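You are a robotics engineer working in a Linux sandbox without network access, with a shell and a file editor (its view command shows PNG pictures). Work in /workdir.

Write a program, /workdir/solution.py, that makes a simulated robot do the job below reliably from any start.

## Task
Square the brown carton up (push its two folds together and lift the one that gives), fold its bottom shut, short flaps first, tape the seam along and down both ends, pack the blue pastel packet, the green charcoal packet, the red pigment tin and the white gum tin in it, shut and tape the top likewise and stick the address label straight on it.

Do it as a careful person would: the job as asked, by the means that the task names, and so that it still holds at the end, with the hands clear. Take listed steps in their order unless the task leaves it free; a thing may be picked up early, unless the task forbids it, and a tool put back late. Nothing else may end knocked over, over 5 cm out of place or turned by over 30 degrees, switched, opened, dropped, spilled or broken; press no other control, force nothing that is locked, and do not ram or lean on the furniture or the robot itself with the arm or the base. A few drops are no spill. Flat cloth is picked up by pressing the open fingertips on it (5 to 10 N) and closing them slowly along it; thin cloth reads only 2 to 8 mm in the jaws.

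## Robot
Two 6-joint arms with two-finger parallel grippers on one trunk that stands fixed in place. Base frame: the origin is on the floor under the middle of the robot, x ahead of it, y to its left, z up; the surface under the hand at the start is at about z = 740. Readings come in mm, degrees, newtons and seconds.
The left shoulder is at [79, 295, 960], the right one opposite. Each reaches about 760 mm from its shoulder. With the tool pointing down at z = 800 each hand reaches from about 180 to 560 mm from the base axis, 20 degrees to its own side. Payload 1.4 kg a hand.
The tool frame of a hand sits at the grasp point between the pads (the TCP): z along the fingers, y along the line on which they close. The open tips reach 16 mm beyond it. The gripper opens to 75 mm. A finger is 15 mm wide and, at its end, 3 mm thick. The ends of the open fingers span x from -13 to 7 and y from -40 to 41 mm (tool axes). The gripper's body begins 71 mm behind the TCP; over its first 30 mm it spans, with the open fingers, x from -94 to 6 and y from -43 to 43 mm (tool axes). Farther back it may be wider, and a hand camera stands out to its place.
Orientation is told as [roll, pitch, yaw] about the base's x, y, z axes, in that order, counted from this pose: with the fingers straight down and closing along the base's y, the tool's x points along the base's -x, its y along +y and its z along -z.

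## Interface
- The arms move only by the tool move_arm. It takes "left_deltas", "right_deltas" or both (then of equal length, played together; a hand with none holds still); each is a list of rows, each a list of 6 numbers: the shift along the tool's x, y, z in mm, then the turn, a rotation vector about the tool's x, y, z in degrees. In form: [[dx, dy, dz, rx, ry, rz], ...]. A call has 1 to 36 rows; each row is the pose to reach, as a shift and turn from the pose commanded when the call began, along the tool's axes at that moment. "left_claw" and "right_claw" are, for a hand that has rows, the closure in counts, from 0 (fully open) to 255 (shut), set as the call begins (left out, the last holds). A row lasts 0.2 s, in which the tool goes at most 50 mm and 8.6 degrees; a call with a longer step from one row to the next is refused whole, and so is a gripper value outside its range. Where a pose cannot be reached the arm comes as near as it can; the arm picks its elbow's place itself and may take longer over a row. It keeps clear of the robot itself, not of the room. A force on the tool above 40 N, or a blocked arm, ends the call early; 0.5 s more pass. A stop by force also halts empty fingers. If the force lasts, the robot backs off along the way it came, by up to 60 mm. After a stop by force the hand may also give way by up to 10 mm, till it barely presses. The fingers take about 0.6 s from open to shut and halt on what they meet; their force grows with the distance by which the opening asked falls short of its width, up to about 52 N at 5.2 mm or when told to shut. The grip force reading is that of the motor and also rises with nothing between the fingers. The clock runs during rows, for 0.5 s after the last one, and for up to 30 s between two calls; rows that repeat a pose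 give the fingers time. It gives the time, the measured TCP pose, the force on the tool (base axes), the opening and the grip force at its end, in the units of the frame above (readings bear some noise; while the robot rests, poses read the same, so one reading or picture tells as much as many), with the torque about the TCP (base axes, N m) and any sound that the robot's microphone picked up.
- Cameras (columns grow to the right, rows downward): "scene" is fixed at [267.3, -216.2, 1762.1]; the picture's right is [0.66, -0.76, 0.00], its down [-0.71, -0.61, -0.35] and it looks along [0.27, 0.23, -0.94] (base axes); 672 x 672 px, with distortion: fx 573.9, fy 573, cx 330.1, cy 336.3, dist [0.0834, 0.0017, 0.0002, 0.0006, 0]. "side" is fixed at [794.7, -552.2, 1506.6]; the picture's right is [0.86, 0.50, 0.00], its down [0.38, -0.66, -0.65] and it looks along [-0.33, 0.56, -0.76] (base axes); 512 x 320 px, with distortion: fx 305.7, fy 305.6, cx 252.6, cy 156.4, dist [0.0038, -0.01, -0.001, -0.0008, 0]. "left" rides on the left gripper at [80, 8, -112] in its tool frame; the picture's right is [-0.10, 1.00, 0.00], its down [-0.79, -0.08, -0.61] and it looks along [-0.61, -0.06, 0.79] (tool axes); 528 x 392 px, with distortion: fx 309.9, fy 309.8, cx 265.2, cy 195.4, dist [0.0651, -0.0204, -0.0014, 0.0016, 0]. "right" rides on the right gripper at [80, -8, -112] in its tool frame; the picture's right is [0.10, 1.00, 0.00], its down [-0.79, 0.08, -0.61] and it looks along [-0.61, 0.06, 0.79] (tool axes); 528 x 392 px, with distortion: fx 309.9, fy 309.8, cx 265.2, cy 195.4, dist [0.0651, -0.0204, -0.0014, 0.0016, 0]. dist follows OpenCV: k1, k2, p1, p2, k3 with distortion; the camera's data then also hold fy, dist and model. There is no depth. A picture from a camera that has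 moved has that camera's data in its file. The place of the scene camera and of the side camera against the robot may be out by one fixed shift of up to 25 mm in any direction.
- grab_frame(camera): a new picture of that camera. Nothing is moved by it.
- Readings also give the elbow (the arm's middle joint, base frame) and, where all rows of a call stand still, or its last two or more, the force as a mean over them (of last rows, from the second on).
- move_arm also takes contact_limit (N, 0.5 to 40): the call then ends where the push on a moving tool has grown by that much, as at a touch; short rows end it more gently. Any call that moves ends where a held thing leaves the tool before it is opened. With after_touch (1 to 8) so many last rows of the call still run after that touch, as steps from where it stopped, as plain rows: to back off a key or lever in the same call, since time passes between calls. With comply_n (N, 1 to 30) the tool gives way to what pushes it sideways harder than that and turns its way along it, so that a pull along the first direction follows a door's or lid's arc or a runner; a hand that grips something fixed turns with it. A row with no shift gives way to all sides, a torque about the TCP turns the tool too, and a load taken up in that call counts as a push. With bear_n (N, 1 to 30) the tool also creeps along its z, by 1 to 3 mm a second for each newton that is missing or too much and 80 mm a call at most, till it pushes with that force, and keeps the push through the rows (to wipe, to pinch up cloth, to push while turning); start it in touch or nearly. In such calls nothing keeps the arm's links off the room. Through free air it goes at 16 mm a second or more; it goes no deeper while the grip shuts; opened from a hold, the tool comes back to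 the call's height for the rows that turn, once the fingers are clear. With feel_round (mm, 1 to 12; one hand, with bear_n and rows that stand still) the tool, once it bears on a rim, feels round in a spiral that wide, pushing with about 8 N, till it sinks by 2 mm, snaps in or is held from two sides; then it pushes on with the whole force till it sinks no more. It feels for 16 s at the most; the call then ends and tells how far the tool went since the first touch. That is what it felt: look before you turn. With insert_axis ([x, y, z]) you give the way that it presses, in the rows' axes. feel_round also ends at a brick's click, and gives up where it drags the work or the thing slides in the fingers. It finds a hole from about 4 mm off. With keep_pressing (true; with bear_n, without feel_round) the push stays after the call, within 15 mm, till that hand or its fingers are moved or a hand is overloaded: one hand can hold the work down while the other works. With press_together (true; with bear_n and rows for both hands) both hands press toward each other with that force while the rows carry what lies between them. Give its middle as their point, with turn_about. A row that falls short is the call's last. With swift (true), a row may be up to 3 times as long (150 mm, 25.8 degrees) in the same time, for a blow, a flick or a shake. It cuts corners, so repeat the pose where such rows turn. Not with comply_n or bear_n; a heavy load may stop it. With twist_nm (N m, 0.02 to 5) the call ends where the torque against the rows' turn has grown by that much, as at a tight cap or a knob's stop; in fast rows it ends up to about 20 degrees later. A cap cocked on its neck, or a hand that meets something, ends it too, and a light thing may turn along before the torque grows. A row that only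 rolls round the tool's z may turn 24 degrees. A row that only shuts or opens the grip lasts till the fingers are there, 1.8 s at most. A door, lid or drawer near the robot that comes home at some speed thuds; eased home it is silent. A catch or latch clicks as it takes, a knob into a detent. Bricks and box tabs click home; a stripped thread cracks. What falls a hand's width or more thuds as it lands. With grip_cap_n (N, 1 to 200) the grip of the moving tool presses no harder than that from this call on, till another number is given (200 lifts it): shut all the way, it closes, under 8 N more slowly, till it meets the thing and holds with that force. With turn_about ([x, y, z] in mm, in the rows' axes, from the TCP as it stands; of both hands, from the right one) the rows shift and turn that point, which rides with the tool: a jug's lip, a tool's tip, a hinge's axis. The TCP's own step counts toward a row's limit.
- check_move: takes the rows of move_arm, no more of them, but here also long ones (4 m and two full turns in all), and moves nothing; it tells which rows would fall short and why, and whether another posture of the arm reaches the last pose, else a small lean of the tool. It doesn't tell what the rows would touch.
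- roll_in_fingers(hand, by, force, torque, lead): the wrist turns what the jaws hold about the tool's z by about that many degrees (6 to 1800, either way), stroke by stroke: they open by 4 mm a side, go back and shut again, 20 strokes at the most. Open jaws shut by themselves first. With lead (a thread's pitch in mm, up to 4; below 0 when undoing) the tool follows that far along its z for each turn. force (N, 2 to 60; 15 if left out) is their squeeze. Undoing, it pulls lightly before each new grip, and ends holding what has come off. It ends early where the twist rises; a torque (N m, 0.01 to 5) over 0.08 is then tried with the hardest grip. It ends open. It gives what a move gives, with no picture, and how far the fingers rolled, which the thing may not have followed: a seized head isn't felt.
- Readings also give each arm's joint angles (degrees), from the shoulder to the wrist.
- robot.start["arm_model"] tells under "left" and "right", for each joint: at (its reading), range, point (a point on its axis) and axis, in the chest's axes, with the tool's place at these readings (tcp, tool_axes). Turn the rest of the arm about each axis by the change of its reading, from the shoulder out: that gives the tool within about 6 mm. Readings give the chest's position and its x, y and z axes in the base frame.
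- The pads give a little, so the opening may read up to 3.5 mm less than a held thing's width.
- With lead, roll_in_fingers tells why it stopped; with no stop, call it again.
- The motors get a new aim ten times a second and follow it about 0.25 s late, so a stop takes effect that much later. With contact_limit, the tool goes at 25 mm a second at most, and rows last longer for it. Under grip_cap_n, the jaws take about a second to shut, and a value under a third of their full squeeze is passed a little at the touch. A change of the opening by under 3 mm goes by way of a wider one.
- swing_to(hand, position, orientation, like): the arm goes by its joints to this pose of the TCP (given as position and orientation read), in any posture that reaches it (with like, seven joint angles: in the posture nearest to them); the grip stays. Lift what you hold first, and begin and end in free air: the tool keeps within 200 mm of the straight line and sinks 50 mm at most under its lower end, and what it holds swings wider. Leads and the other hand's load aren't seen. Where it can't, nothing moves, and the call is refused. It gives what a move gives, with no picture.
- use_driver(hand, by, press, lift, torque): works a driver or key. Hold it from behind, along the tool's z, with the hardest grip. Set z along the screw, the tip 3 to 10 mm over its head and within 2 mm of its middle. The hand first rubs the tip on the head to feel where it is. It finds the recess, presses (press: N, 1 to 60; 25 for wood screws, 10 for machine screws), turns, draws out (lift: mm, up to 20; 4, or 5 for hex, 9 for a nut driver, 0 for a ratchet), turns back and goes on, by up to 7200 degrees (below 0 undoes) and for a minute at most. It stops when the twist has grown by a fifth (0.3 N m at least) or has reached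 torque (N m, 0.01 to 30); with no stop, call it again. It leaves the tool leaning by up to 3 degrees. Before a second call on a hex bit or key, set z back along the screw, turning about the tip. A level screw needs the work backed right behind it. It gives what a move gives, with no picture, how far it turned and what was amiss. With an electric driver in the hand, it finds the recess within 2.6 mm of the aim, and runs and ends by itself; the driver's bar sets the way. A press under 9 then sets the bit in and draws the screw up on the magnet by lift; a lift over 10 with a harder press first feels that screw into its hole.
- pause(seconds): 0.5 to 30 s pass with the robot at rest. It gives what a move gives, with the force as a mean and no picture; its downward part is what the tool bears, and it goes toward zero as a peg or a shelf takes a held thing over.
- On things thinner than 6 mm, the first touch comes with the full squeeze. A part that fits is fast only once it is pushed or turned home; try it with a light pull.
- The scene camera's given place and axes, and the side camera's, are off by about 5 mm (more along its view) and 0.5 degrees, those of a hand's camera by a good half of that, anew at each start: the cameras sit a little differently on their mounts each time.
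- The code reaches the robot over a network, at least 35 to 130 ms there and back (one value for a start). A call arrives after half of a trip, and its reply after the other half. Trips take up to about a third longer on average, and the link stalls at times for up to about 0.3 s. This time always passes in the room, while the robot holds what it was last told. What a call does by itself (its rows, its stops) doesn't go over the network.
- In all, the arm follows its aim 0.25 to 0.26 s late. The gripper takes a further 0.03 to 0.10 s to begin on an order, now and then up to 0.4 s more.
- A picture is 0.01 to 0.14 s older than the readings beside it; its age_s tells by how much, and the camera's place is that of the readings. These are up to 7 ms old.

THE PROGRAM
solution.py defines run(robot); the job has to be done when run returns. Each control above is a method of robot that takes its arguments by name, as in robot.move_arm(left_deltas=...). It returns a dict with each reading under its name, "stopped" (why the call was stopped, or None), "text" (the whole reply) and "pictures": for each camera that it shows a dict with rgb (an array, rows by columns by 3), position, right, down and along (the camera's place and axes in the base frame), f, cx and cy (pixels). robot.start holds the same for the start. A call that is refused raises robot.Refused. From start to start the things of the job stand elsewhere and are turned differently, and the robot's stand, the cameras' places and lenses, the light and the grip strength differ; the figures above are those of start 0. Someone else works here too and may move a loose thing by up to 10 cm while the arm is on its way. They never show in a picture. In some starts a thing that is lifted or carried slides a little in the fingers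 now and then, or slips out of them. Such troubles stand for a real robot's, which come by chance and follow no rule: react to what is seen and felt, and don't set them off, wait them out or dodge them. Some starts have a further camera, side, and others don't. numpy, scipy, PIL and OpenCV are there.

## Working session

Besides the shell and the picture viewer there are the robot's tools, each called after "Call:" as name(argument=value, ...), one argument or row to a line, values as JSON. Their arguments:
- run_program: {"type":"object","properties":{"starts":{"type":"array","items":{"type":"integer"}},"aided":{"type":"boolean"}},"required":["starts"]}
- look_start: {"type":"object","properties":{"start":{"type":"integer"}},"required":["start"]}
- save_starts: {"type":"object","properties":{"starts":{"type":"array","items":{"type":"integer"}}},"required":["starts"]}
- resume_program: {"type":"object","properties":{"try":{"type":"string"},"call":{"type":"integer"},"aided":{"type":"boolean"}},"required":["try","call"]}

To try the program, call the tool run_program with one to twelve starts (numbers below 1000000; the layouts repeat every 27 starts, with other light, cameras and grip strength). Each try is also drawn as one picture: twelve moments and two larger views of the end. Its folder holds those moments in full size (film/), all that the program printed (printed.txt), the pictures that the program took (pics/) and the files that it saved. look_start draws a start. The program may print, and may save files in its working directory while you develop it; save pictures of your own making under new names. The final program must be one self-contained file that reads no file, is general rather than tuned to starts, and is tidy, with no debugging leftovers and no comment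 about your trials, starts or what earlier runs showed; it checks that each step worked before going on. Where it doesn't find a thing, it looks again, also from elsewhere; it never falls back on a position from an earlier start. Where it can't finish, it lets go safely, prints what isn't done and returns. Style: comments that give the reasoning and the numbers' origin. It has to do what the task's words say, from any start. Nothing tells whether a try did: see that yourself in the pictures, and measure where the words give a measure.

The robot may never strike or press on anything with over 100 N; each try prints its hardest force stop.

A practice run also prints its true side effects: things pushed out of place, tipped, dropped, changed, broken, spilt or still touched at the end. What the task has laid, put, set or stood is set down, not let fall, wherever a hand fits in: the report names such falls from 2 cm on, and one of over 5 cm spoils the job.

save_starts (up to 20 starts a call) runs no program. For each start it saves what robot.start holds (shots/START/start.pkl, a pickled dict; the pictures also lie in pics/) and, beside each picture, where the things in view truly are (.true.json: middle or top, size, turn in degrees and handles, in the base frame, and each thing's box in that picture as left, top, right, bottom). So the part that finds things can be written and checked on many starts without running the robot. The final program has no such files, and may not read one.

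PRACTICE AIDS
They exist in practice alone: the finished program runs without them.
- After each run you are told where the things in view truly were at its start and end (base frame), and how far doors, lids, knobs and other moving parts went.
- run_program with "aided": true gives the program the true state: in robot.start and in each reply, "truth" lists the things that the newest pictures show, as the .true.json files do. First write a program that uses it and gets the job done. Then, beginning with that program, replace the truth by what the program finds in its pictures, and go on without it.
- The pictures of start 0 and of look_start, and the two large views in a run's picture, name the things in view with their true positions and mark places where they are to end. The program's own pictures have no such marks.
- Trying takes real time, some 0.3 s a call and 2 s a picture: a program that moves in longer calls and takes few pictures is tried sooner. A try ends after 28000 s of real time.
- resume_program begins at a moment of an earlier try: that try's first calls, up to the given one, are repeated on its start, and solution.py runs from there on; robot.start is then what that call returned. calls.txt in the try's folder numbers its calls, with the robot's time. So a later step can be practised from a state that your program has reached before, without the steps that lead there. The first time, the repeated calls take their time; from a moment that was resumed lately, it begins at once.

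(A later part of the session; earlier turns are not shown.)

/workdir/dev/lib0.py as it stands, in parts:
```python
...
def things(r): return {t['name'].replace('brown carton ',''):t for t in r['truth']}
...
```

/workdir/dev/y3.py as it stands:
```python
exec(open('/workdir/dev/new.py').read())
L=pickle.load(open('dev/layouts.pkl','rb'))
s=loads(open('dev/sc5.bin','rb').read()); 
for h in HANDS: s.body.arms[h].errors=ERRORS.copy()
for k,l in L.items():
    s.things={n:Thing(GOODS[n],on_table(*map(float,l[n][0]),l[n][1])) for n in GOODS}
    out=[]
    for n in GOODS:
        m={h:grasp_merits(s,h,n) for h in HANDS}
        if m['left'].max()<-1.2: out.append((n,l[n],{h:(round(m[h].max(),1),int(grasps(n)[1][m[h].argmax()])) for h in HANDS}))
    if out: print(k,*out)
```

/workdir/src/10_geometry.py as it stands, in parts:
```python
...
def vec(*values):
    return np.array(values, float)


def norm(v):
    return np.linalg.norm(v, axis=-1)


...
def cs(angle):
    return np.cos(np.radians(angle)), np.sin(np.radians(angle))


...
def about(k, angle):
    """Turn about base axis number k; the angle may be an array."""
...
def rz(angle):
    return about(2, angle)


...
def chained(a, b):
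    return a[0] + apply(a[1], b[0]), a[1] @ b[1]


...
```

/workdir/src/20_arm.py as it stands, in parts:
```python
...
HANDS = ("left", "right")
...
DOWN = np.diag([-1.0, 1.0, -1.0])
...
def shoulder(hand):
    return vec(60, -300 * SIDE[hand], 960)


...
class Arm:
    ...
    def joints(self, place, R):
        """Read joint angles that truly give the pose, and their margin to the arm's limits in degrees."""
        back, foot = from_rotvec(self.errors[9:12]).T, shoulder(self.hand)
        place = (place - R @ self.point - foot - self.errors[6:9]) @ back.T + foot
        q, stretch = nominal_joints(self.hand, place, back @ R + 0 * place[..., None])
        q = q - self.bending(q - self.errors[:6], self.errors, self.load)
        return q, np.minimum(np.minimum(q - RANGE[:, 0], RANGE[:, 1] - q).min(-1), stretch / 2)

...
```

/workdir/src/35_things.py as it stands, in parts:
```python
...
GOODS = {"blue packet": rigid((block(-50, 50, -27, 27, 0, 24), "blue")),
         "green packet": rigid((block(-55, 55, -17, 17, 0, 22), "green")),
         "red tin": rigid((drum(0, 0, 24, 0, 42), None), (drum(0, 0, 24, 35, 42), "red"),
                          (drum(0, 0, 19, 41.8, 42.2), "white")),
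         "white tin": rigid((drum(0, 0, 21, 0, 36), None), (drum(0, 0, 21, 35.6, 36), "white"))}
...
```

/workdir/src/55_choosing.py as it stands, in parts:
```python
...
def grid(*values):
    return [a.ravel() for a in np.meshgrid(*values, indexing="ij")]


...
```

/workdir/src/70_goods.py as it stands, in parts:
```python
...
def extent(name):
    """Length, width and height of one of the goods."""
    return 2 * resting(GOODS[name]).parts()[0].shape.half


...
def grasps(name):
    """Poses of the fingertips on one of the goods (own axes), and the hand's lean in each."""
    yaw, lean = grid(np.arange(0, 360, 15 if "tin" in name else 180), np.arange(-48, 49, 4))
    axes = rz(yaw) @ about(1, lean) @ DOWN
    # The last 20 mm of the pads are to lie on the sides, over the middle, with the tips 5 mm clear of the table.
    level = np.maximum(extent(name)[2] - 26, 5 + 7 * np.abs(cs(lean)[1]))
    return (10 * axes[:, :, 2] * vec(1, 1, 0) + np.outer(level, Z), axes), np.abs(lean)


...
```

Call:
run_program(
  starts=[8,13,18,24],
  aided=true,
)

```text
start 8: the program ran to its end; ended at 220 s after 125 calls; force stops 0; side effects: none; picture: runs/038_start8/film.png
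truly, at the start (base frame, mm): brown carton middle [446.0, -180.0, 742.0], turned -78.0 degrees; blue pastel packet middle [469.0, 41.0, 752.0], turned -90.0 degrees; brown carton inside top [403.0, -189.0, 828.0], turned -78.0 degrees; green charcoal packet middle [380.0, 20.0, 751.0], turned 56.0 degrees; red pigment tin middle [734.0, -86.0, 761.0], turned -86.0 degrees; white gum tin middle [549.0, 23.0, 758.0], turned 138.0 degrees; address label middle [659.0, 73.0, 815.0], turned -120.0 degrees; brown carton left bottom flap middle [351.0, -165.0, 749.0], turned to 0.0 degrees (shut 90.0, open 0.0); brown carton front bottom flap middle [355.0, -200.0, 742.0], turned to 0.0 degrees (shut 90.0, open 0.0); brown carton left wall middle [439.0, -146.0, 749.0], turned to 2.0 degrees (shut 90.0, open 0.0); brown carton back bottom flap middle [391.0, -366.0, 752.0], turned to 0.0 degrees (shut 90.0, open 0.0); brown carton left top flap middle [527.0, -126.0, 749.0], turned to 0.0 degrees (shut 90.0, open 0.0); brown carton front top flap middle [538.0, -160.0, 742.0], turned to 0.0 degrees (shut 90.0, open 0.0); brown carton back wall middle [483.0, -346.0, 752.0], turned to 178.0 degrees (shut 90.0, open 0.0); brown carton right bottom flap middle [402.0, -399.0, 745.0], turned to -0.0 degrees (shut 90.0, open 0.0); brown carton right wall middle [490.0, -380.0, 745.0], turned to 2.0 degrees (shut 90.0, open 0.0)
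truly, at the end (base frame, mm): brown carton middle [438.0, -76.0, 742.0], turned -87.0 degrees; blue pastel packet middle [384.0, 377.0, 752.0], turned 0.0 degrees; brown carton inside top [393.0, -79.0, 828.0], turned -87.0 degrees; green charcoal packet middle [482.0, 356.0, 751.0], turned 91.0 degrees; red pigment tin middle [481.0, 139.0, 761.0], turned -27.0 degrees; white gum tin middle [486.0, 246.0, 758.0], turned -162.0 degrees; address label middle [659.0, 73.0, 815.0], turned -120.0 degrees; brown carton left wall middle [436.0, -41.0, 749.0], turned to 2.0 degrees (shut 90.0, open 0.0); brown carton back wall middle [447.0, -246.0, 752.0], turned to 178.0 degrees (shut 90.0, open 0.0); brown carton right wall middle [448.0, -281.0, 745.0], turned to 2.0 degrees (shut 90.0, open 0.0); brown carton left top flap middle [526.0, -37.0, 749.0], turned to 0.0 degrees (shut 90.0, open 0.0); brown carton back top flap middle [540.0, -241.0, 752.0], turned to 0.0 degrees (shut 90.0, open 0.0); brown carton right top flap middle [538.0, -276.0, 745.0], turned to 0.0 degrees (shut 90.0, open 0.0); brown carton front top flap middle [532.0, -72.0, 742.0], turned to 0.1 degrees (shut 90.0, open 0.0); brown carton left bottom flap middle [346.0, -46.0, 749.0], turned to 0.0 degrees (shut 90.0, open 0.0); brown carton back bottom flap middle [353.0, -251.0, 752.0], turned to 0.0 degrees (shut 90.0, open 0.0)
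truly, parts that move: brown carton left bottom flap turns from 90 (shut) to 0 (open) degrees: 0 at the start, 0 to 0 on the way, 0 at the end; brown carton front bottom flap turns from 90 (shut) to 0 (open) degrees: 0 at the start, 0 to 0 on the way, 0 at the end; brown carton left wall turns from 90 (shut) to 0 (open) degrees: 2 at the start, 2 to 2 on the way, 2 at the end; brown carton back bottom flap turns from 90 (shut) to 0 (open) degrees: 0 at the start, 0 to 0 on the way, 0 at the end; brown carton left top flap turns from 90 (shut) to 0 (open) degrees: 0 at the start, 0 to 0 on the way, 0 at the end; brown carton front top flap turns from 90 (shut) to 0 (open) degrees: 0 at the start, 0 to 0.1 on the way, 0.1 at the end; brown carton back wall turns from 90 (shut) to 0 (open) degrees: 178 at the start, 178 to 178 on the way, 178 at the end; brown carton right bottom flap turns from 90 (shut) to 0 (open) degrees: -0 at the start, -0 to -0 on the way, -0 at the end
blue packet the blue packet was no longer in its place

start 13: the program ran to its end; ended at 155 s after 82 calls; force stops 0; side effects: none; picture: runs/038_start13/film.png
truly, at the start (base frame, mm): brown carton middle [323.0, -86.0, 742.0], turned -71.0 degrees; blue pastel packet middle [396.0, 153.0, 752.0], turned -160.0 degrees; brown carton inside top [281.0, -100.0, 828.0], turned -71.0 degrees; green charcoal packet middle [377.0, 330.0, 751.0], turned -97.0 degrees; red pigment tin middle [561.0, -10.0, 761.0], turned 127.0 degrees; white gum tin middle [498.0, 286.0, 758.0], turned 101.0 degrees; address label middle [610.0, 165.0, 815.0], turned -53.0 degrees; brown carton left wall middle [311.0, -53.0, 749.0], turned to 2.0 degrees (shut 90.0, open 0.0);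 brown carton front bottom flap middle [234.0, -117.0, 742.0], turned to 0.0 degrees (shut 90.0, open 0.0); brown carton left bottom flap middle [226.0, -82.0, 749.0], turned to 0.0 degrees (shut 90.0, open 0.0); brown carton left top flap middle [396.0, -23.0, 749.0], turned to 0.0 degrees (shut 90.0, open 0.0); brown carton front top flap middle [411.0, -55.0, 742.0], turned to 0.0 degrees (shut 90.0, open 0.0); brown carton back wall middle [379.0, -246.0, 752.0], turned to 178.0 degrees (shut 90.0, open 0.0); brown carton back bottom flap middle [290.0, -277.0, 752.0], turned to 0.0 degrees (shut 90.0, open 0.0); brown carton back top flap middle [467.0, -215.0, 752.0], turned to 0.0 degrees (shut 90.0, open 0.0); brown carton right wall middle [390.0, -279.0, 745.0], turned to 2.0 degrees (shut 90.0, open 0.0)
truly, at the end (base frame, mm): brown carton middle [440.0, -68.0, 742.0], turned -87.0 degrees; blue pastel packet middle [431.0, 478.0, 752.0], turned -164.0 degrees; brown carton inside top [396.0, -71.0, 828.0], turned -87.0 degrees; green charcoal packet middle [377.0, 330.0, 751.0], turned -97.0 degrees; red pigment tin middle [307.0, 489.0, 761.0], turned 141.0 degrees; white gum tin middle [498.0, 286.0, 758.0], turned 101.0 degrees; address label middle [610.0, 165.0, 815.0], turned -53.0 degrees; brown carton back wall middle [450.0, -238.0, 752.0], turned to 178.0 degrees (shut 90.0, open 0.0); brown carton left wall middle [438.0, -33.0, 749.0], turned to 2.0 degrees (shut 90.0, open 0.0); brown carton right wall middle [452.0, -273.0, 745.0], turned to 2.0 degrees (shut 90.0, open 0.0); brown carton left top flap middle [528.0, -28.0, 749.0], turned to 0.0 degrees (shut 90.0, open 0.0); brown carton back top flap middle [544.0, -233.0, 752.0],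 turned to 0.0 degrees (shut 90.0, open 0.0); brown carton front top flap middle [534.0, -63.0, 742.0], turned to 0.1 degrees (shut 90.0, open 0.0); brown carton right bottom flap middle [362.0, -278.0, 745.0], turned to -0.0 degrees (shut 90.0, open 0.0); brown carton back bottom flap middle [356.0, -243.0, 752.0], turned to 0.0 degrees (shut 90.0, open 0.0); brown carton left bottom flap middle [349.0, -38.0, 749.0], turned to 0.0 degrees (shut 90.0, open 0.0)
truly, parts that move: brown carton left wall turns from 90 (shut) to 0 (open) degrees: 2 at the start, 2 to 2 on the way, 2 at the end; brown carton front bottom flap turns from 90 (shut) to 0 (open) degrees: 0 at the start, 0 to 0 on the way, 0 at the end; brown carton left bottom flap turns from 90 (shut) to 0 (open) degrees: 0 at the start, 0 to 0 on the way, 0 at the end; brown carton left top flap turns from 90 (shut) to 0 (open) degrees: 0 at the start, 0 to 0 on the way, 0 at the end; brown carton front top flap turns from 90 (shut) to 0 (open) degrees: 0 at the start, 0 to 0.1 on the way, 0.1 at the end; brown carton back wall turns from 90 (shut) to 0 (open) degrees: 178 at the start, 178 to 178 on the way, 178 at the end; brown carton back bottom flap turns from 90 (shut) to 0 (open) degrees: 0 at the start, 0 to 0 on the way, 0 at the end; brown carton back top flap turns from 90 (shut) to 0 (open) degrees: 0 at the start, 0 to 0 on the way, 0 at the end

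start 18: the program ran to its end; ended at 224 s after 128 calls; force stops 0; side effects: none; picture: runs/038_start18/film.png
truly, at the start (base frame, mm): brown carton middle [506.0, -244.0, 742.0], turned -97.0 degrees; blue pastel packet middle [561.0, -28.0, 752.0], turned -117.0 degrees; brown carton inside top [462.0, -239.0, 828.0], turned -97.0 degrees; green charcoal packet middle [421.0, -18.0, 751.0], turned -85.0 degrees; red pigment tin middle [580.0, 130.0, 761.0], turned 151.0 degrees; white gum tin middle [501.0, 95.0, 758.0], turned 158.0 degrees; address label middle [716.0, -58.0, 815.0], turned -77.0 degrees; brown carton left bottom flap middle [421.0, -198.0, 749.0], turned to 0.0 degrees (shut 90.0, open 0.0); brown carton front bottom flap middle [413.0, -233.0, 742.0], turned to 0.0 degrees (shut 90.0, open 0.0); brown carton left wall middle [510.0, -209.0, 749.0], turned to 2.0 degrees (shut 90.0, open 0.0); brown carton back bottom flap middle [393.0, -402.0, 752.0], turned to 0.0 degrees (shut 90.0, open 0.0); brown carton right bottom flap middle [393.0, -437.0, 745.0], turned to -0.0 degrees (shut 90.0, open 0.0); brown carton back wall middle [487.0, -412.0, 752.0], turned to 178.0 degrees (shut 90.0, open 0.0); brown carton left top flap middle [600.0, -219.0, 749.0], turned to 0.0 degrees (shut 90.0, open 0.0); brown carton front top flap middle [599.0, -255.0, 742.0], turned to 0.0 degrees (shut 90.0, open 0.0); brown carton right wall middle [483.0, -448.0, 745.0], turned to 2.0 degrees (shut 90.0, open 0.0)
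truly, at the end (base frame, mm): brown carton middle [456.0, -101.0, 742.0], turned -91.0 degrees; blue pastel packet middle [418.0, 207.0, 752.0], turned -46.0 degrees; brown carton inside top [411.0, -100.0, 828.0], turned -91.0 degrees; green charcoal packet middle [491.0, 341.0, 751.0], turned -1.0 degrees; red pigment tin middle [370.0, 343.0, 761.0], turned -135.0 degrees; white gum tin middle [491.0, 262.0, 758.0], turned 158.0 degrees; address label middle [716.0, -58.0, 815.0], turned -77.0 degrees; brown carton left wall middle [456.0, -65.0, 749.0], turned to 2.0 degrees (shut 90.0, open 0.0); brown carton left top flap middle [546.0, -66.0, 749.0], turned to 0.0 degrees (shut 90.0, open 0.0); brown carton left bottom flap middle [366.0, -65.0, 749.0], turned to 0.0 degrees (shut 90.0, open 0.0); brown carton front top flap middle [550.0, -101.0, 742.0], turned to 0.1 degrees (shut 90.0, open 0.0); brown carton front bottom flap middle [362.0, -100.0, 742.0], turned to 0.1 degrees (shut 90.0, open 0.0); brown carton right wall middle [454.0, -306.0, 745.0], turned to 2.0 degrees (shut 90.0, open 0.0); brown carton right top flap middle [544.0, -306.0, 745.0], turned to -0.0 degrees (shut 90.0, open 0.0); brown carton back wall middle [455.0, -270.0, 752.0], turned to 178.0 degrees (shut 90.0, open 0.0); brown carton back top flap middle [548.0, -271.0, 752.0], turned to 0.0 degrees (shut 90.0, open 0.0)
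truly, parts that move: brown carton left bottom flap turns from 90 (shut) to 0 (open) degrees: 0 at the start, 0 to 0 on the way, 0 at the end; brown carton front bottom flap turns from 90 (shut) to 0 (open) degrees: 0 at the start, 0 to 0.1 on the way, 0.1 at the end; brown carton left wall turns from 90 (shut) to 0 (open) degrees: 2 at the start, 2 to 2 on the way, 2 at the end; brown carton back bottom flap turns from 90 (shut) to 0 (open) degrees: 0 at the start, 0 to 0 on the way, 0 at the end; brown carton right bottom flap turns from 90 (shut) to 0 (open) degrees: -0 at the start, -0 to -0 on the way, -0 at the end; brown carton back wall turns from 90 (shut) to 0 (open) degrees: 178 at the start, 178 to 178 on the way, 178 at the end; brown carton left top flap turns from 90 (shut) to 0 (open) degrees: 0 at the start, 0 to 0 on the way, 0 at the end; brown carton front top flap turns from 90 (shut) to 0 (open) degrees: 0 at the start, 0 to 0.1 on the way, 0.1 at the end

start 24: the program ran to its end; ended at 235 s after 123 calls; force stops 0; side effects: none; picture: runs/038_start24/film.png
truly, at the start (base frame, mm): brown carton middle [422.0, -66.0, 742.0], turned -76.0 degrees; blue pastel packet middle [485.0, 226.0, 752.0], turned 111.0 degrees; brown carton inside top [379.0, -77.0, 828.0], turned -76.0 degrees; green charcoal packet middle [371.0, 140.0, 751.0], turned -116.0 degrees; red pigment tin middle [594.0, 139.0, 761.0], turned -25.0 degrees; white gum tin middle [688.0, 16.0, 758.0], turned 163.0 degrees; address label middle [609.0, 274.0, 815.0], turned -74.0 degrees; brown carton left bottom flap middle [326.0, -54.0, 749.0], turned to 0.0 degrees (shut 90.0, open 0.0); brown carton front bottom flap middle [331.0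, -89.0, 742.0], turned to 0.0 degrees (shut 90.0, open 0.0); brown carton left wall middle [414.0, -32.0, 749.0], turned to 2.0 degrees (shut 90.0, open 0.0); brown carton back bottom flap middle [372.0, -254.0, 752.0], turned to 0.0 degrees (shut 90.0, open 0.0); brown carton left top flap middle [501.0, -11.0, 749.0], turned to 0.0 degrees (shut 90.0, open 0.0); brown carton back wall middle [463.0, -231.0, 752.0], turned to 178.0 degrees (shut 90.0, open 0.0); brown carton front top flap middle [513.0, -44.0, 742.0], turned to 0.0 degrees (shut 90.0, open 0.0); brown carton right bottom flap middle [384.0, -287.0, 745.0], turned to -0.0 degrees (shut 90.0, open 0.0); brown carton right wall middle [471.0, -265.0, 745.0], turned to 2.0 degrees (shut 90.0, open 0.0)
truly, at the end (base frame, mm): blue pastel packet middle [485.0, 226.0, 752.0], turned 111.0 degrees; brown carton inside top [403.0, -77.0, 828.0], turned -91.0 degrees; green charcoal packet middle [461.0, 456.0, 751.0], turned -46.0 degrees; red pigment tin middle [370.0, 444.0, 761.0], turned 53.0 degrees; white gum tin middle [675.0, 22.0, 761.0], turned -130.0 degrees; address label middle [609.0, 274.0, 815.0], turned -74.0 degrees; brown carton left wall middle [448.0, -43.0, 749.0], turned to 2.0 degrees (shut 90.0, open 0.0); brown carton back wall middle [445.0, -248.0, 752.0], turned to 178.0 degrees (shut 90.0, open 0.0); brown carton right wall middle [445.0, -283.0, 745.0], turned to 2.0 degrees (shut 90.0, open 0.0); brown carton left top flap middle [538.0, -44.0, 749.0], turned to 0.0 degrees (shut 90.0, open 0.0); brown carton back top flap middle [539.0, -249.0, 752.0], turned to 0.0 degrees (shut 90.0, open 0.0); brown carton right top flap middle [535.0, -284.0, 745.0], turned to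 0.0 degrees (shut 90.0, open 0.0); brown carton front top flap middle [542.0, -79.0, 742.0], turned to 0.1 degrees (shut 90.0, open 0.0); brown carton left bottom flap middle [358.0, -41.0, 749.0], turned to 0.0 degrees (shut 90.0, open 0.0); brown carton right bottom flap middle [355.0, -282.0, 745.0], turned to -0.0 degrees (shut 90.0, open 0.0); brown carton back bottom flap middle [351.0, -246.0, 752.0], turned to 0.0 degrees (shut 90.0, open 0.0)
truly, parts that move: brown carton left bottom flap turns from 90 (shut) to 0 (open) degrees: 0 at the start, 0 to 0 on the way, 0 at the end; brown carton front bottom flap turns from 90 (shut) to 0 (open) degrees: 0 at the start, 0 to 0 on the way, 0 at the end; brown carton left wall turns from 90 (shut) to 0 (open) degrees: 2 at the start, 2 to 2 on the way, 2 at the end; brown carton back bottom flap turns from 90 (shut) to 0 (open) degrees: 0 at the start, 0 to 0 on the way, 0 at the end; brown carton left top flap turns from 90 (shut) to 0 (open) degrees: 0 at the start, 0 to 0 on the way, 0 at the end; brown carton back wall turns from 90 (shut) to 0 (open) degrees: 178 at the start, 178 to 178 on the way, 178 at the end; brown carton front top flap turns from 90 (shut) to 0 (open) degrees: 0 at the start, 0 to 0.1 on the way, 0.1 at the end; brown carton right bottom flap turns from 90 (shut) to 0 (open) degrees: -0 at the start, -0 to -0 on the way, -0 at the end
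white tin the white tin was no longer in its place
white tin the white tin was not found
white tin the white tin was not found
```

```bash
cd /workdir && grep -v "^ \|^Trace" runs/038_start24/log.txt | tail -32 | cut -c1-150; echo; sed -n '/survey/,$p' runs/038_start8/log.txt | cut -c1-130; grep -h "STOP\|heard" runs/038*/log.txt | cut -c1-200
```

```text
136.9 ! draw_near the white tin was no longer in its place
136.9 > draw_near white tin
136.9 > drag white tin 4.5
140.7 fit 1 share 0.58 [694.7  27.2 740. ] 0.0 moved [1.4 0.2 0. ] 
153.9 fit 1 share 0.00 [642.5  53.1 740. ] 0.0 moved [0. 0. 0.] 
156.7 fit 2 share 0.27 [681.4  28.4 740. ] 0.0 moved [-0.6 -3.6  0. ] 
158.7 fit 3 share 0.28 [681.4  28.4 740. ] 0.0 moved [-0.6 -3.6  0. ] 
163.4 fit 4 share 0.28 [681.4  28.4 740. ] 0.0 moved [-0.6 -3.6  0. ] 
166.8 fit 5 share 0.33 [682.   28.9 740. ] 0.0 moved [ 0.  -3.1  0. ] 
175.3 fit 6 share 0.33 [682.   28.9 740. ] 0.0 moved [ 0.  -3.1  0. ] 
179.8 fit 7 share 0.33 [682.   28.9 740. ] 0.0 moved [ 0.  -3.1  0. ] 
179.8 ! drag the white tin was not found
179.8 ! draw_near the white tin was not found
179.8 > shift_good left white tin
185.8 fit 1 share 0.00 [642.5  53.1 740. ] 0.0 moved [0. 0. 0.] 
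190.6 fit 2 share 0.30 [680.2  36.8 740. ] 0.0 moved [2.2 0.8 0. ] 
193.2 fit 3 share 0.37 [680.   29.7 740. ] 0.0 moved [ 2.  -6.3  0. ] 
197.3 fit 4 share 0.39 [680.5  31.  740. ] 0.0 moved [ 2.5 -5.   0. ] 
199.9 fit 5 share 0.40 [680.3  34.2 740. ] 0.0 moved [ 2.3 -1.8  0. ] 
208.8 fit 6 share 0.40 [680.3  34.2 740. ] 0.0 moved [ 2.3 -1.8  0. ] 
208.8 fit 6 share 0.00 [814. 536. 740.] 0.0 moved [0. 0. 0.] 
208.8 fit 6 share 0.00 [854. 540. 740.] 0.0 moved [0. 0. 0.] 
213.4 fit 7 share 0.40 [680.3  34.2 740. ] 0.0 moved [ 2.3 -1.8  0. ] 
213.4 fit 7 share 0.00 [814. 536. 740.] 0.0 moved [0. 0. 0.] 
213.4 fit 7 share 0.00 [854. 540. 740.] 0.0 moved [0. 0. 0.] 
213.4 ! shift_good the white tin was not found
213.4 == checkpoint parked
213.4 [440. -72. 740.]
213.4 > drag carton 6
220.1 fit 2 share 0.81 [426.7 -58.  740. ] -75.7 moved [1.2 0.9 0. ] [2. 0. 0. 0. 0. 0. 0. 0. 0.]
235.1 fit 2 share 0.84 [451.2 -71.2 740. ] -90.3 moved [ 2.5 -0.9  0. ] [2. 0. 0. 0. 0. 0. 0. 0. 0.]
235.1 == checkpoint laid

56.9 == checkpoint survey
56.9 > shift_good left green packet
72.1 fit 1 share 0.86 [380.5  15.8 740. ] 55.5 moved [ 3.2 -0.8  0. ] 
90.9 green packet [490. 350. 740.] 90.0
90.9 > shift_good left blue packet
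96.5 fit 1 share 0.00 [468.9  35.8 740. ] 89.5 moved [0. 0. 0.] 
100.3 fit 2 share 0.85 [460.6 108.5 740. ] 86.9 moved [-1.4  0.5  0. ] 
100.3 ! shift_good the blue packet was no longer in its place
100.3 > shift_good left blue packet
104.1 fit 1 share 0.93 [460.4 109.5 740. ] 87.4 moved [-0.2  1.   0. ] 
123.7 blue packet [390. 370. 740.] 180.0
123.7 > shift_good left white tin
126.9 fit 1 share 0.87 [548.4  16.4 740. ] 0.0 moved [ 1.7 -2.8  0. ] 
147.6 white tin [490. 240. 740.] 60.0
147.6 > draw_near red tin
147.6 > drag red tin 4.5
154.1 fit 1 share 0.75 [732.8 -87.5 740. ] 0.0 moved [0.4 2.  0. ] 
167.5 fit 1 share 0.78 [ 686.7 -111.5  740. ] 0.0 moved [ 1.9 -1.5  0. ] 
167.5 > shift_good right red tin
171.8 fit 1 share 0.58 [ 690.5 -112.1  740. ] 0.0 moved [ 3.8 -0.7  0. ] 
194.4 red tin [480. 140. 740.] 60.0
194.4 == checkpoint parked
194.4 [434. -72. 740.]
194.4 > drag carton 6
202.1 fit 2 share 0.68 [ 443.7 -183.2  740. ] -78.2 moved [ 1.8 -0.3  0. ] [2. 0. 0. 0. 0. 0. 0. 0. 0.]
220.1 fit 2 share 0.72 [435.2 -76.6 740. ] -87.1 moved [ 3.8 -7.2  0. ] [2. 0. 0. 0. 0. 0. 0. 0. 0.]
220.1 == checkpoint laid
```

```bash
cd /workdir && ls runs/038_start24/pics | tail -32 | tr '\n' ' '; grep -n "white tin" -B1 -A2 runs/038_start24/log.txt | head -12 | cut -c1-150; awk '$2>139 && $2<155' runs/038_start24/calls.txt | cut -c1-160
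```

```text
105_left.json 105_left.png 107_left.json 107_left.png 109_left.json 109_left.png 113_right.json 113_right.png 115_right.json 115_right.png 118_left.json 118_left.png 120_left.json 120_left.png 122_left.json 122_left.png 125_left.json 125_left.png 127_left.json 127_left.png 131_right.json 131_right.png 133_right.json 133_right.png 136_left.json 136_left.png 137_right.json 137_right.png 148_left.json 148_left.png 149_right.json 149_right.png 16-126.0 red tin [370. 450. 740.] 75.0
17:126.0 > draw_near white tin
18:126.0 > drag white tin 4.5
19-133.8 fit 1 share 0.49 [693.6  27.1 740. ] 0.0 moved [ 2. -0.  0.] 
20-136.9 fit 2 share 0.62 [693.3  27.  740. ] 0.0 moved [ 3.3 -1.   0. ] 
21:136.9 ! drag the white tin was no longer in its place
22:136.9 ! draw_near the white tin was no longer in its place
23:136.9 > draw_near white tin
24:136.9 > drag white tin 4.5
25-140.7 fit 1 share 0.58 [694.7  27.2 740. ] 0.0 moved [1.4 0.2 0. ] 
26-153.9 fit 1 share 0.00 [642.5  53.1 740. ] 0.0 moved [0. 0. 0.] 
--
71 140.7 s move_arm
72 140.7 s grab_frame
73 142.4 s move_arm
74 143.4 s move_arm
75 144.3 s move_arm
76 145.5 s move_arm
77 147.5 s move_arm
78 150.4 s move_arm
79 152.2 s move_arm
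80 153.9 s move_arm
81 154.0 s grab_frame
```

```bash
cd /workdir && cat mont.py; python mont.py 3 450 runs/038_start24/pics/{105,107,109}_left.png; ls runs/038_start24/pics | grep png | sed -n '20,34p' | tr '\n' ' '
```

```text
import sys,cv2,numpy as np,os
def mont(fs,out,cols=3,W=None):
    ims=[cv2.imread(f) for f in fs]
    W=W or ims[0].shape[1]
    H=max(int(i.shape[0]*W/i.shape[1]) for i in ims)
    o=[]
    for f,i in zip(fs,ims):
        c=np.zeros((H,W,3),np.uint8); h=int(i.shape[0]*W/i.shape[1])
        c[:h]=cv2.resize(i,(W,h),interpolation=cv2.INTER_CUBIC if W>i.shape[1] else cv2.INTER_AREA)
        cv2.putText(c,os.path.basename(f)[:-4],(4,14),0,0.5,(0,255,255),1); o.append(c)
    while len(o)%cols: o.append(np.zeros_like(o[0]))
    cv2.imwrite(out,np.vstack([np.hstack(o[k:k+cols]) for k in range(0,len(o),cols)]))
if __name__=='__main__':
    mont(sys.argv[3:],'v/a.png',int(sys.argv[1]),int(sys.argv[2]))
042_left.png 045_left.png 067_left.png 085_left.png 087_left.png 089_left.png 100_left.png 102_left.png 105_left.png 107_left.png 109_left.png 113_right.png 115_right.png 118_left.png 120_left.png 
```

```bash
cd /workdir && python mont.py 4 380 runs/038_start24/pics/{085,089,100,102}_left.png
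```

```text
(no output)
```

View /workdir/v/a.png

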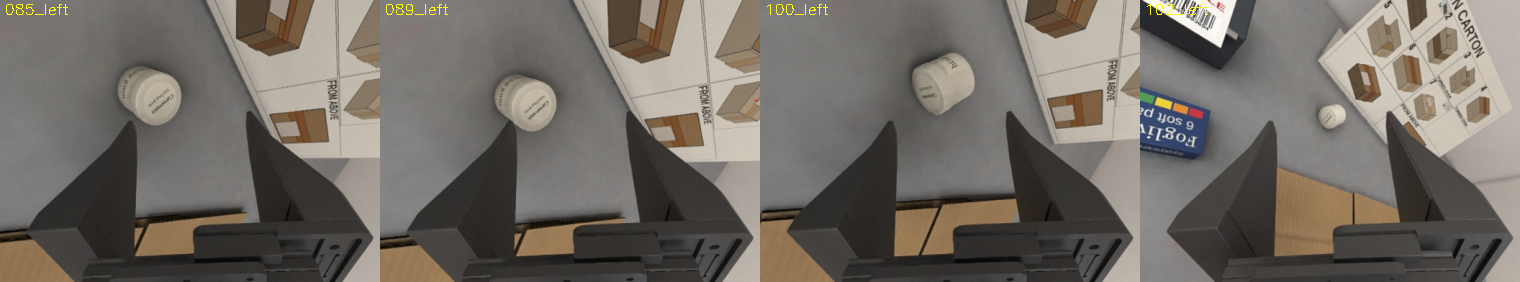

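```bash
cd /workdir && python - <<'E'
s=open('/workdir/src/70_goods.py').read()
s=s.replace("""    yaw, lean = grid(np.arange(0, 360, 15 if "tin" in name else 180), np.arange(-48, 49, 4))
    axes = rz(yaw) @ about(1, lean) @ DOWN
    # The last 20 mm of the pads are to lie on the sides, over the middle, with the tips 5 mm clear of the table.
    level = np.maximum(extent(name)[2] - 26, 5 + 7 * np.abs(cs(lean)[1]))
    return (10 * axes[:, :, 2] * vec(1, 1, 0) + np.outer(level, Z), axes), np.abs(lean)
""","""    yaw, lean = grid(np.arange(0, 360, 5 if "tin" in name else 180), np.arange(-60, 61, 3))
    axes, (c, s), height = rz(yaw) @ about(1, lean) @ DOWN, cs(np.abs(lean)), extent(name)[2]
    # The ends of the pads are to lie on the sides, over the middle, with the tips 5 mm clear of the table.
    # At a great lean the camera comes down to the table, and the grasp has to be higher.
    level = np.max([0 * s + height - 26, 5 + 7 * s, np.minimum(82 * s - 136 * c + 38, height - 6)], 0)
    return (9 * axes[:, :, 2] * vec(1, 1, 0) + np.outer(level, Z), axes), np.abs(lean)
""")
open('/workdir/src/70_goods.py','w').write(s)
E
cat >> dev/y3.py <<'E'
    for n in GOODS:
      if k in(8,24) and 'tin' in n and norm((s.things[n].place-shoulder('left'))[:2])>650:
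        for h in HANDS:
          P,A=chained(s.things[n].pose,grasps(n)[0]); m=s.body.arms[h].joints(P,A)[1]; lean=grasps(n)[1]
          print(h,[(l,round(m[lean==l].max(),1)) for l in(48,51,54,57,60)])
E
python dev/y3.py | sed 's/np.float64//g'
```

```text
0 ('white tin', ([680.0, 86.0], 86.0), {'left': ((-1.4), 45), 'right': ((-inf), 60)})
8 ('red tin', ([734.0, -86.0], -86.0), {'left': ((-inf), 60), 'right': ((-2.8), 57)})
left [(48, (-34.3)), (51, (-32.9)), (54, (-33.1)), (57, (-28.6)), (60, (-24.3))]
right [(48, (-8.3)), (51, (-3.2)), (54, (1.6)), (57, (6.2)), (60, (10.5))]
17 ('white tin', ([633.0, -43.0], 91.0), {'left': ((-1.6), 45), 'right': ((-0.8), 39)})
18 ('blue packet', ([561.0, -28.0], -117.0), {'left': ((-inf), 60), 'right': ((-0.4), 30)})
22 ('red tin', ([651.0, -51.0], -31.0), {'left': ((-2.2), 54), 'right': ((-0.9), 42)})
24 ('white tin', ([688.0, 16.0], 163.0), {'left': ((-2.2), 54), 'right': ((-2.8), 54)})
left [(48, (0.6)), (51, (5.7)), (54, (10.5)), (57, (15.1)), (60, (19.3))]
right [(48, (-6.2)), (51, (-1.2)), (54, (3.7)), (57, (8.3)), (60, (12.5))]
```

```bash
cd /workdir && grep -n "def carton_truth" -A22 dev/*.py | cut -d- -f3- | head -40; grep -n "def cstate" -A6 dev/lib0.py | cut -d- -f2-
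```

```text
dev/lib0.py:176:def carton_truth(r):
    T=things(r); A=[];B=[];DA=[];DB_=[]
    for s_,(a,w,h,ax) in dict(front=(0,-86.75,50.5,[1,0,0]),back=(0,86.75,50.5,[-1,0,0]),left=(-121.75,0,47,[0,0,-1]),right=(121.75,0,47,[0,0,1])).items():
        for e,sg in(('bottom',-1),('top',1)):
            t=T.get('%s %s flap'%(s_,e))
            if t:
                A.append([a,sg*h,w]);B.append(t['pivot'])
                if w: DA.append(np.array(ax)*sg*100); DB_.append(np.array(t['axis'])*100)
    A=np.array(A,float);B=np.array(B,float)
    a=np.vstack([A-A.mean(0)]+DA); b_=np.vstack([B-B.mean(0)]+DB_)
    R=Rot.align_vectors(b_,a)[0].as_matrix()
    return B.mean(0)-R@A.mean(0),R
def cstate(r):
    T=things(r)
    try: c,R=carton_truth(r); s='c %s u %s v %s'%(c.round(),(100*R[:,0]).round(),(100*R[:,1]).round())
    except Exception as e: s='?'
    return s+''.join(' %s=%.0f'%(''.join(w[0] for w in k.split()),t['now']) for k,t in sorted(T.items()) if 'now' in t and k not in('back wall',) and (abs(t['now'])>1.5))
def pr(b,tag,hs=HANDS):
    s='%s t%.0f'%(tag,b.r['time_s'])
    for h in hs:
        p,R=b.pose(h); s+=' %s%s e%s F%s'%(h[0],p.round(),(p-b.aim(h)[0]).round(),b.Fext(h).round())
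    print(s.replace('. ',' ').replace('.]',']').replace('  ',' '),cstate(b.r).replace('. ',' ').replace('.]',']').replace('  ',' '))
188:def cstate(r):
    T=things(r)
    try: c,R=carton_truth(r); s='c %s u %s v %s'%(c.round(),(100*R[:,0]).round(),(100*R[:,1]).round())
    except Exception as e: s='?'
    return s+''.join(' %s=%.0f'%(''.join(w[0] for w in k.split()),t['now']) for k,t in sorted(T.items()) if 'now' in t and k not in('back wall',) and (abs(t['now'])>1.5))
def pr(b,tag,hs=HANDS):
    s='%s t%.0f'%(tag,b.r['time_s'])
```

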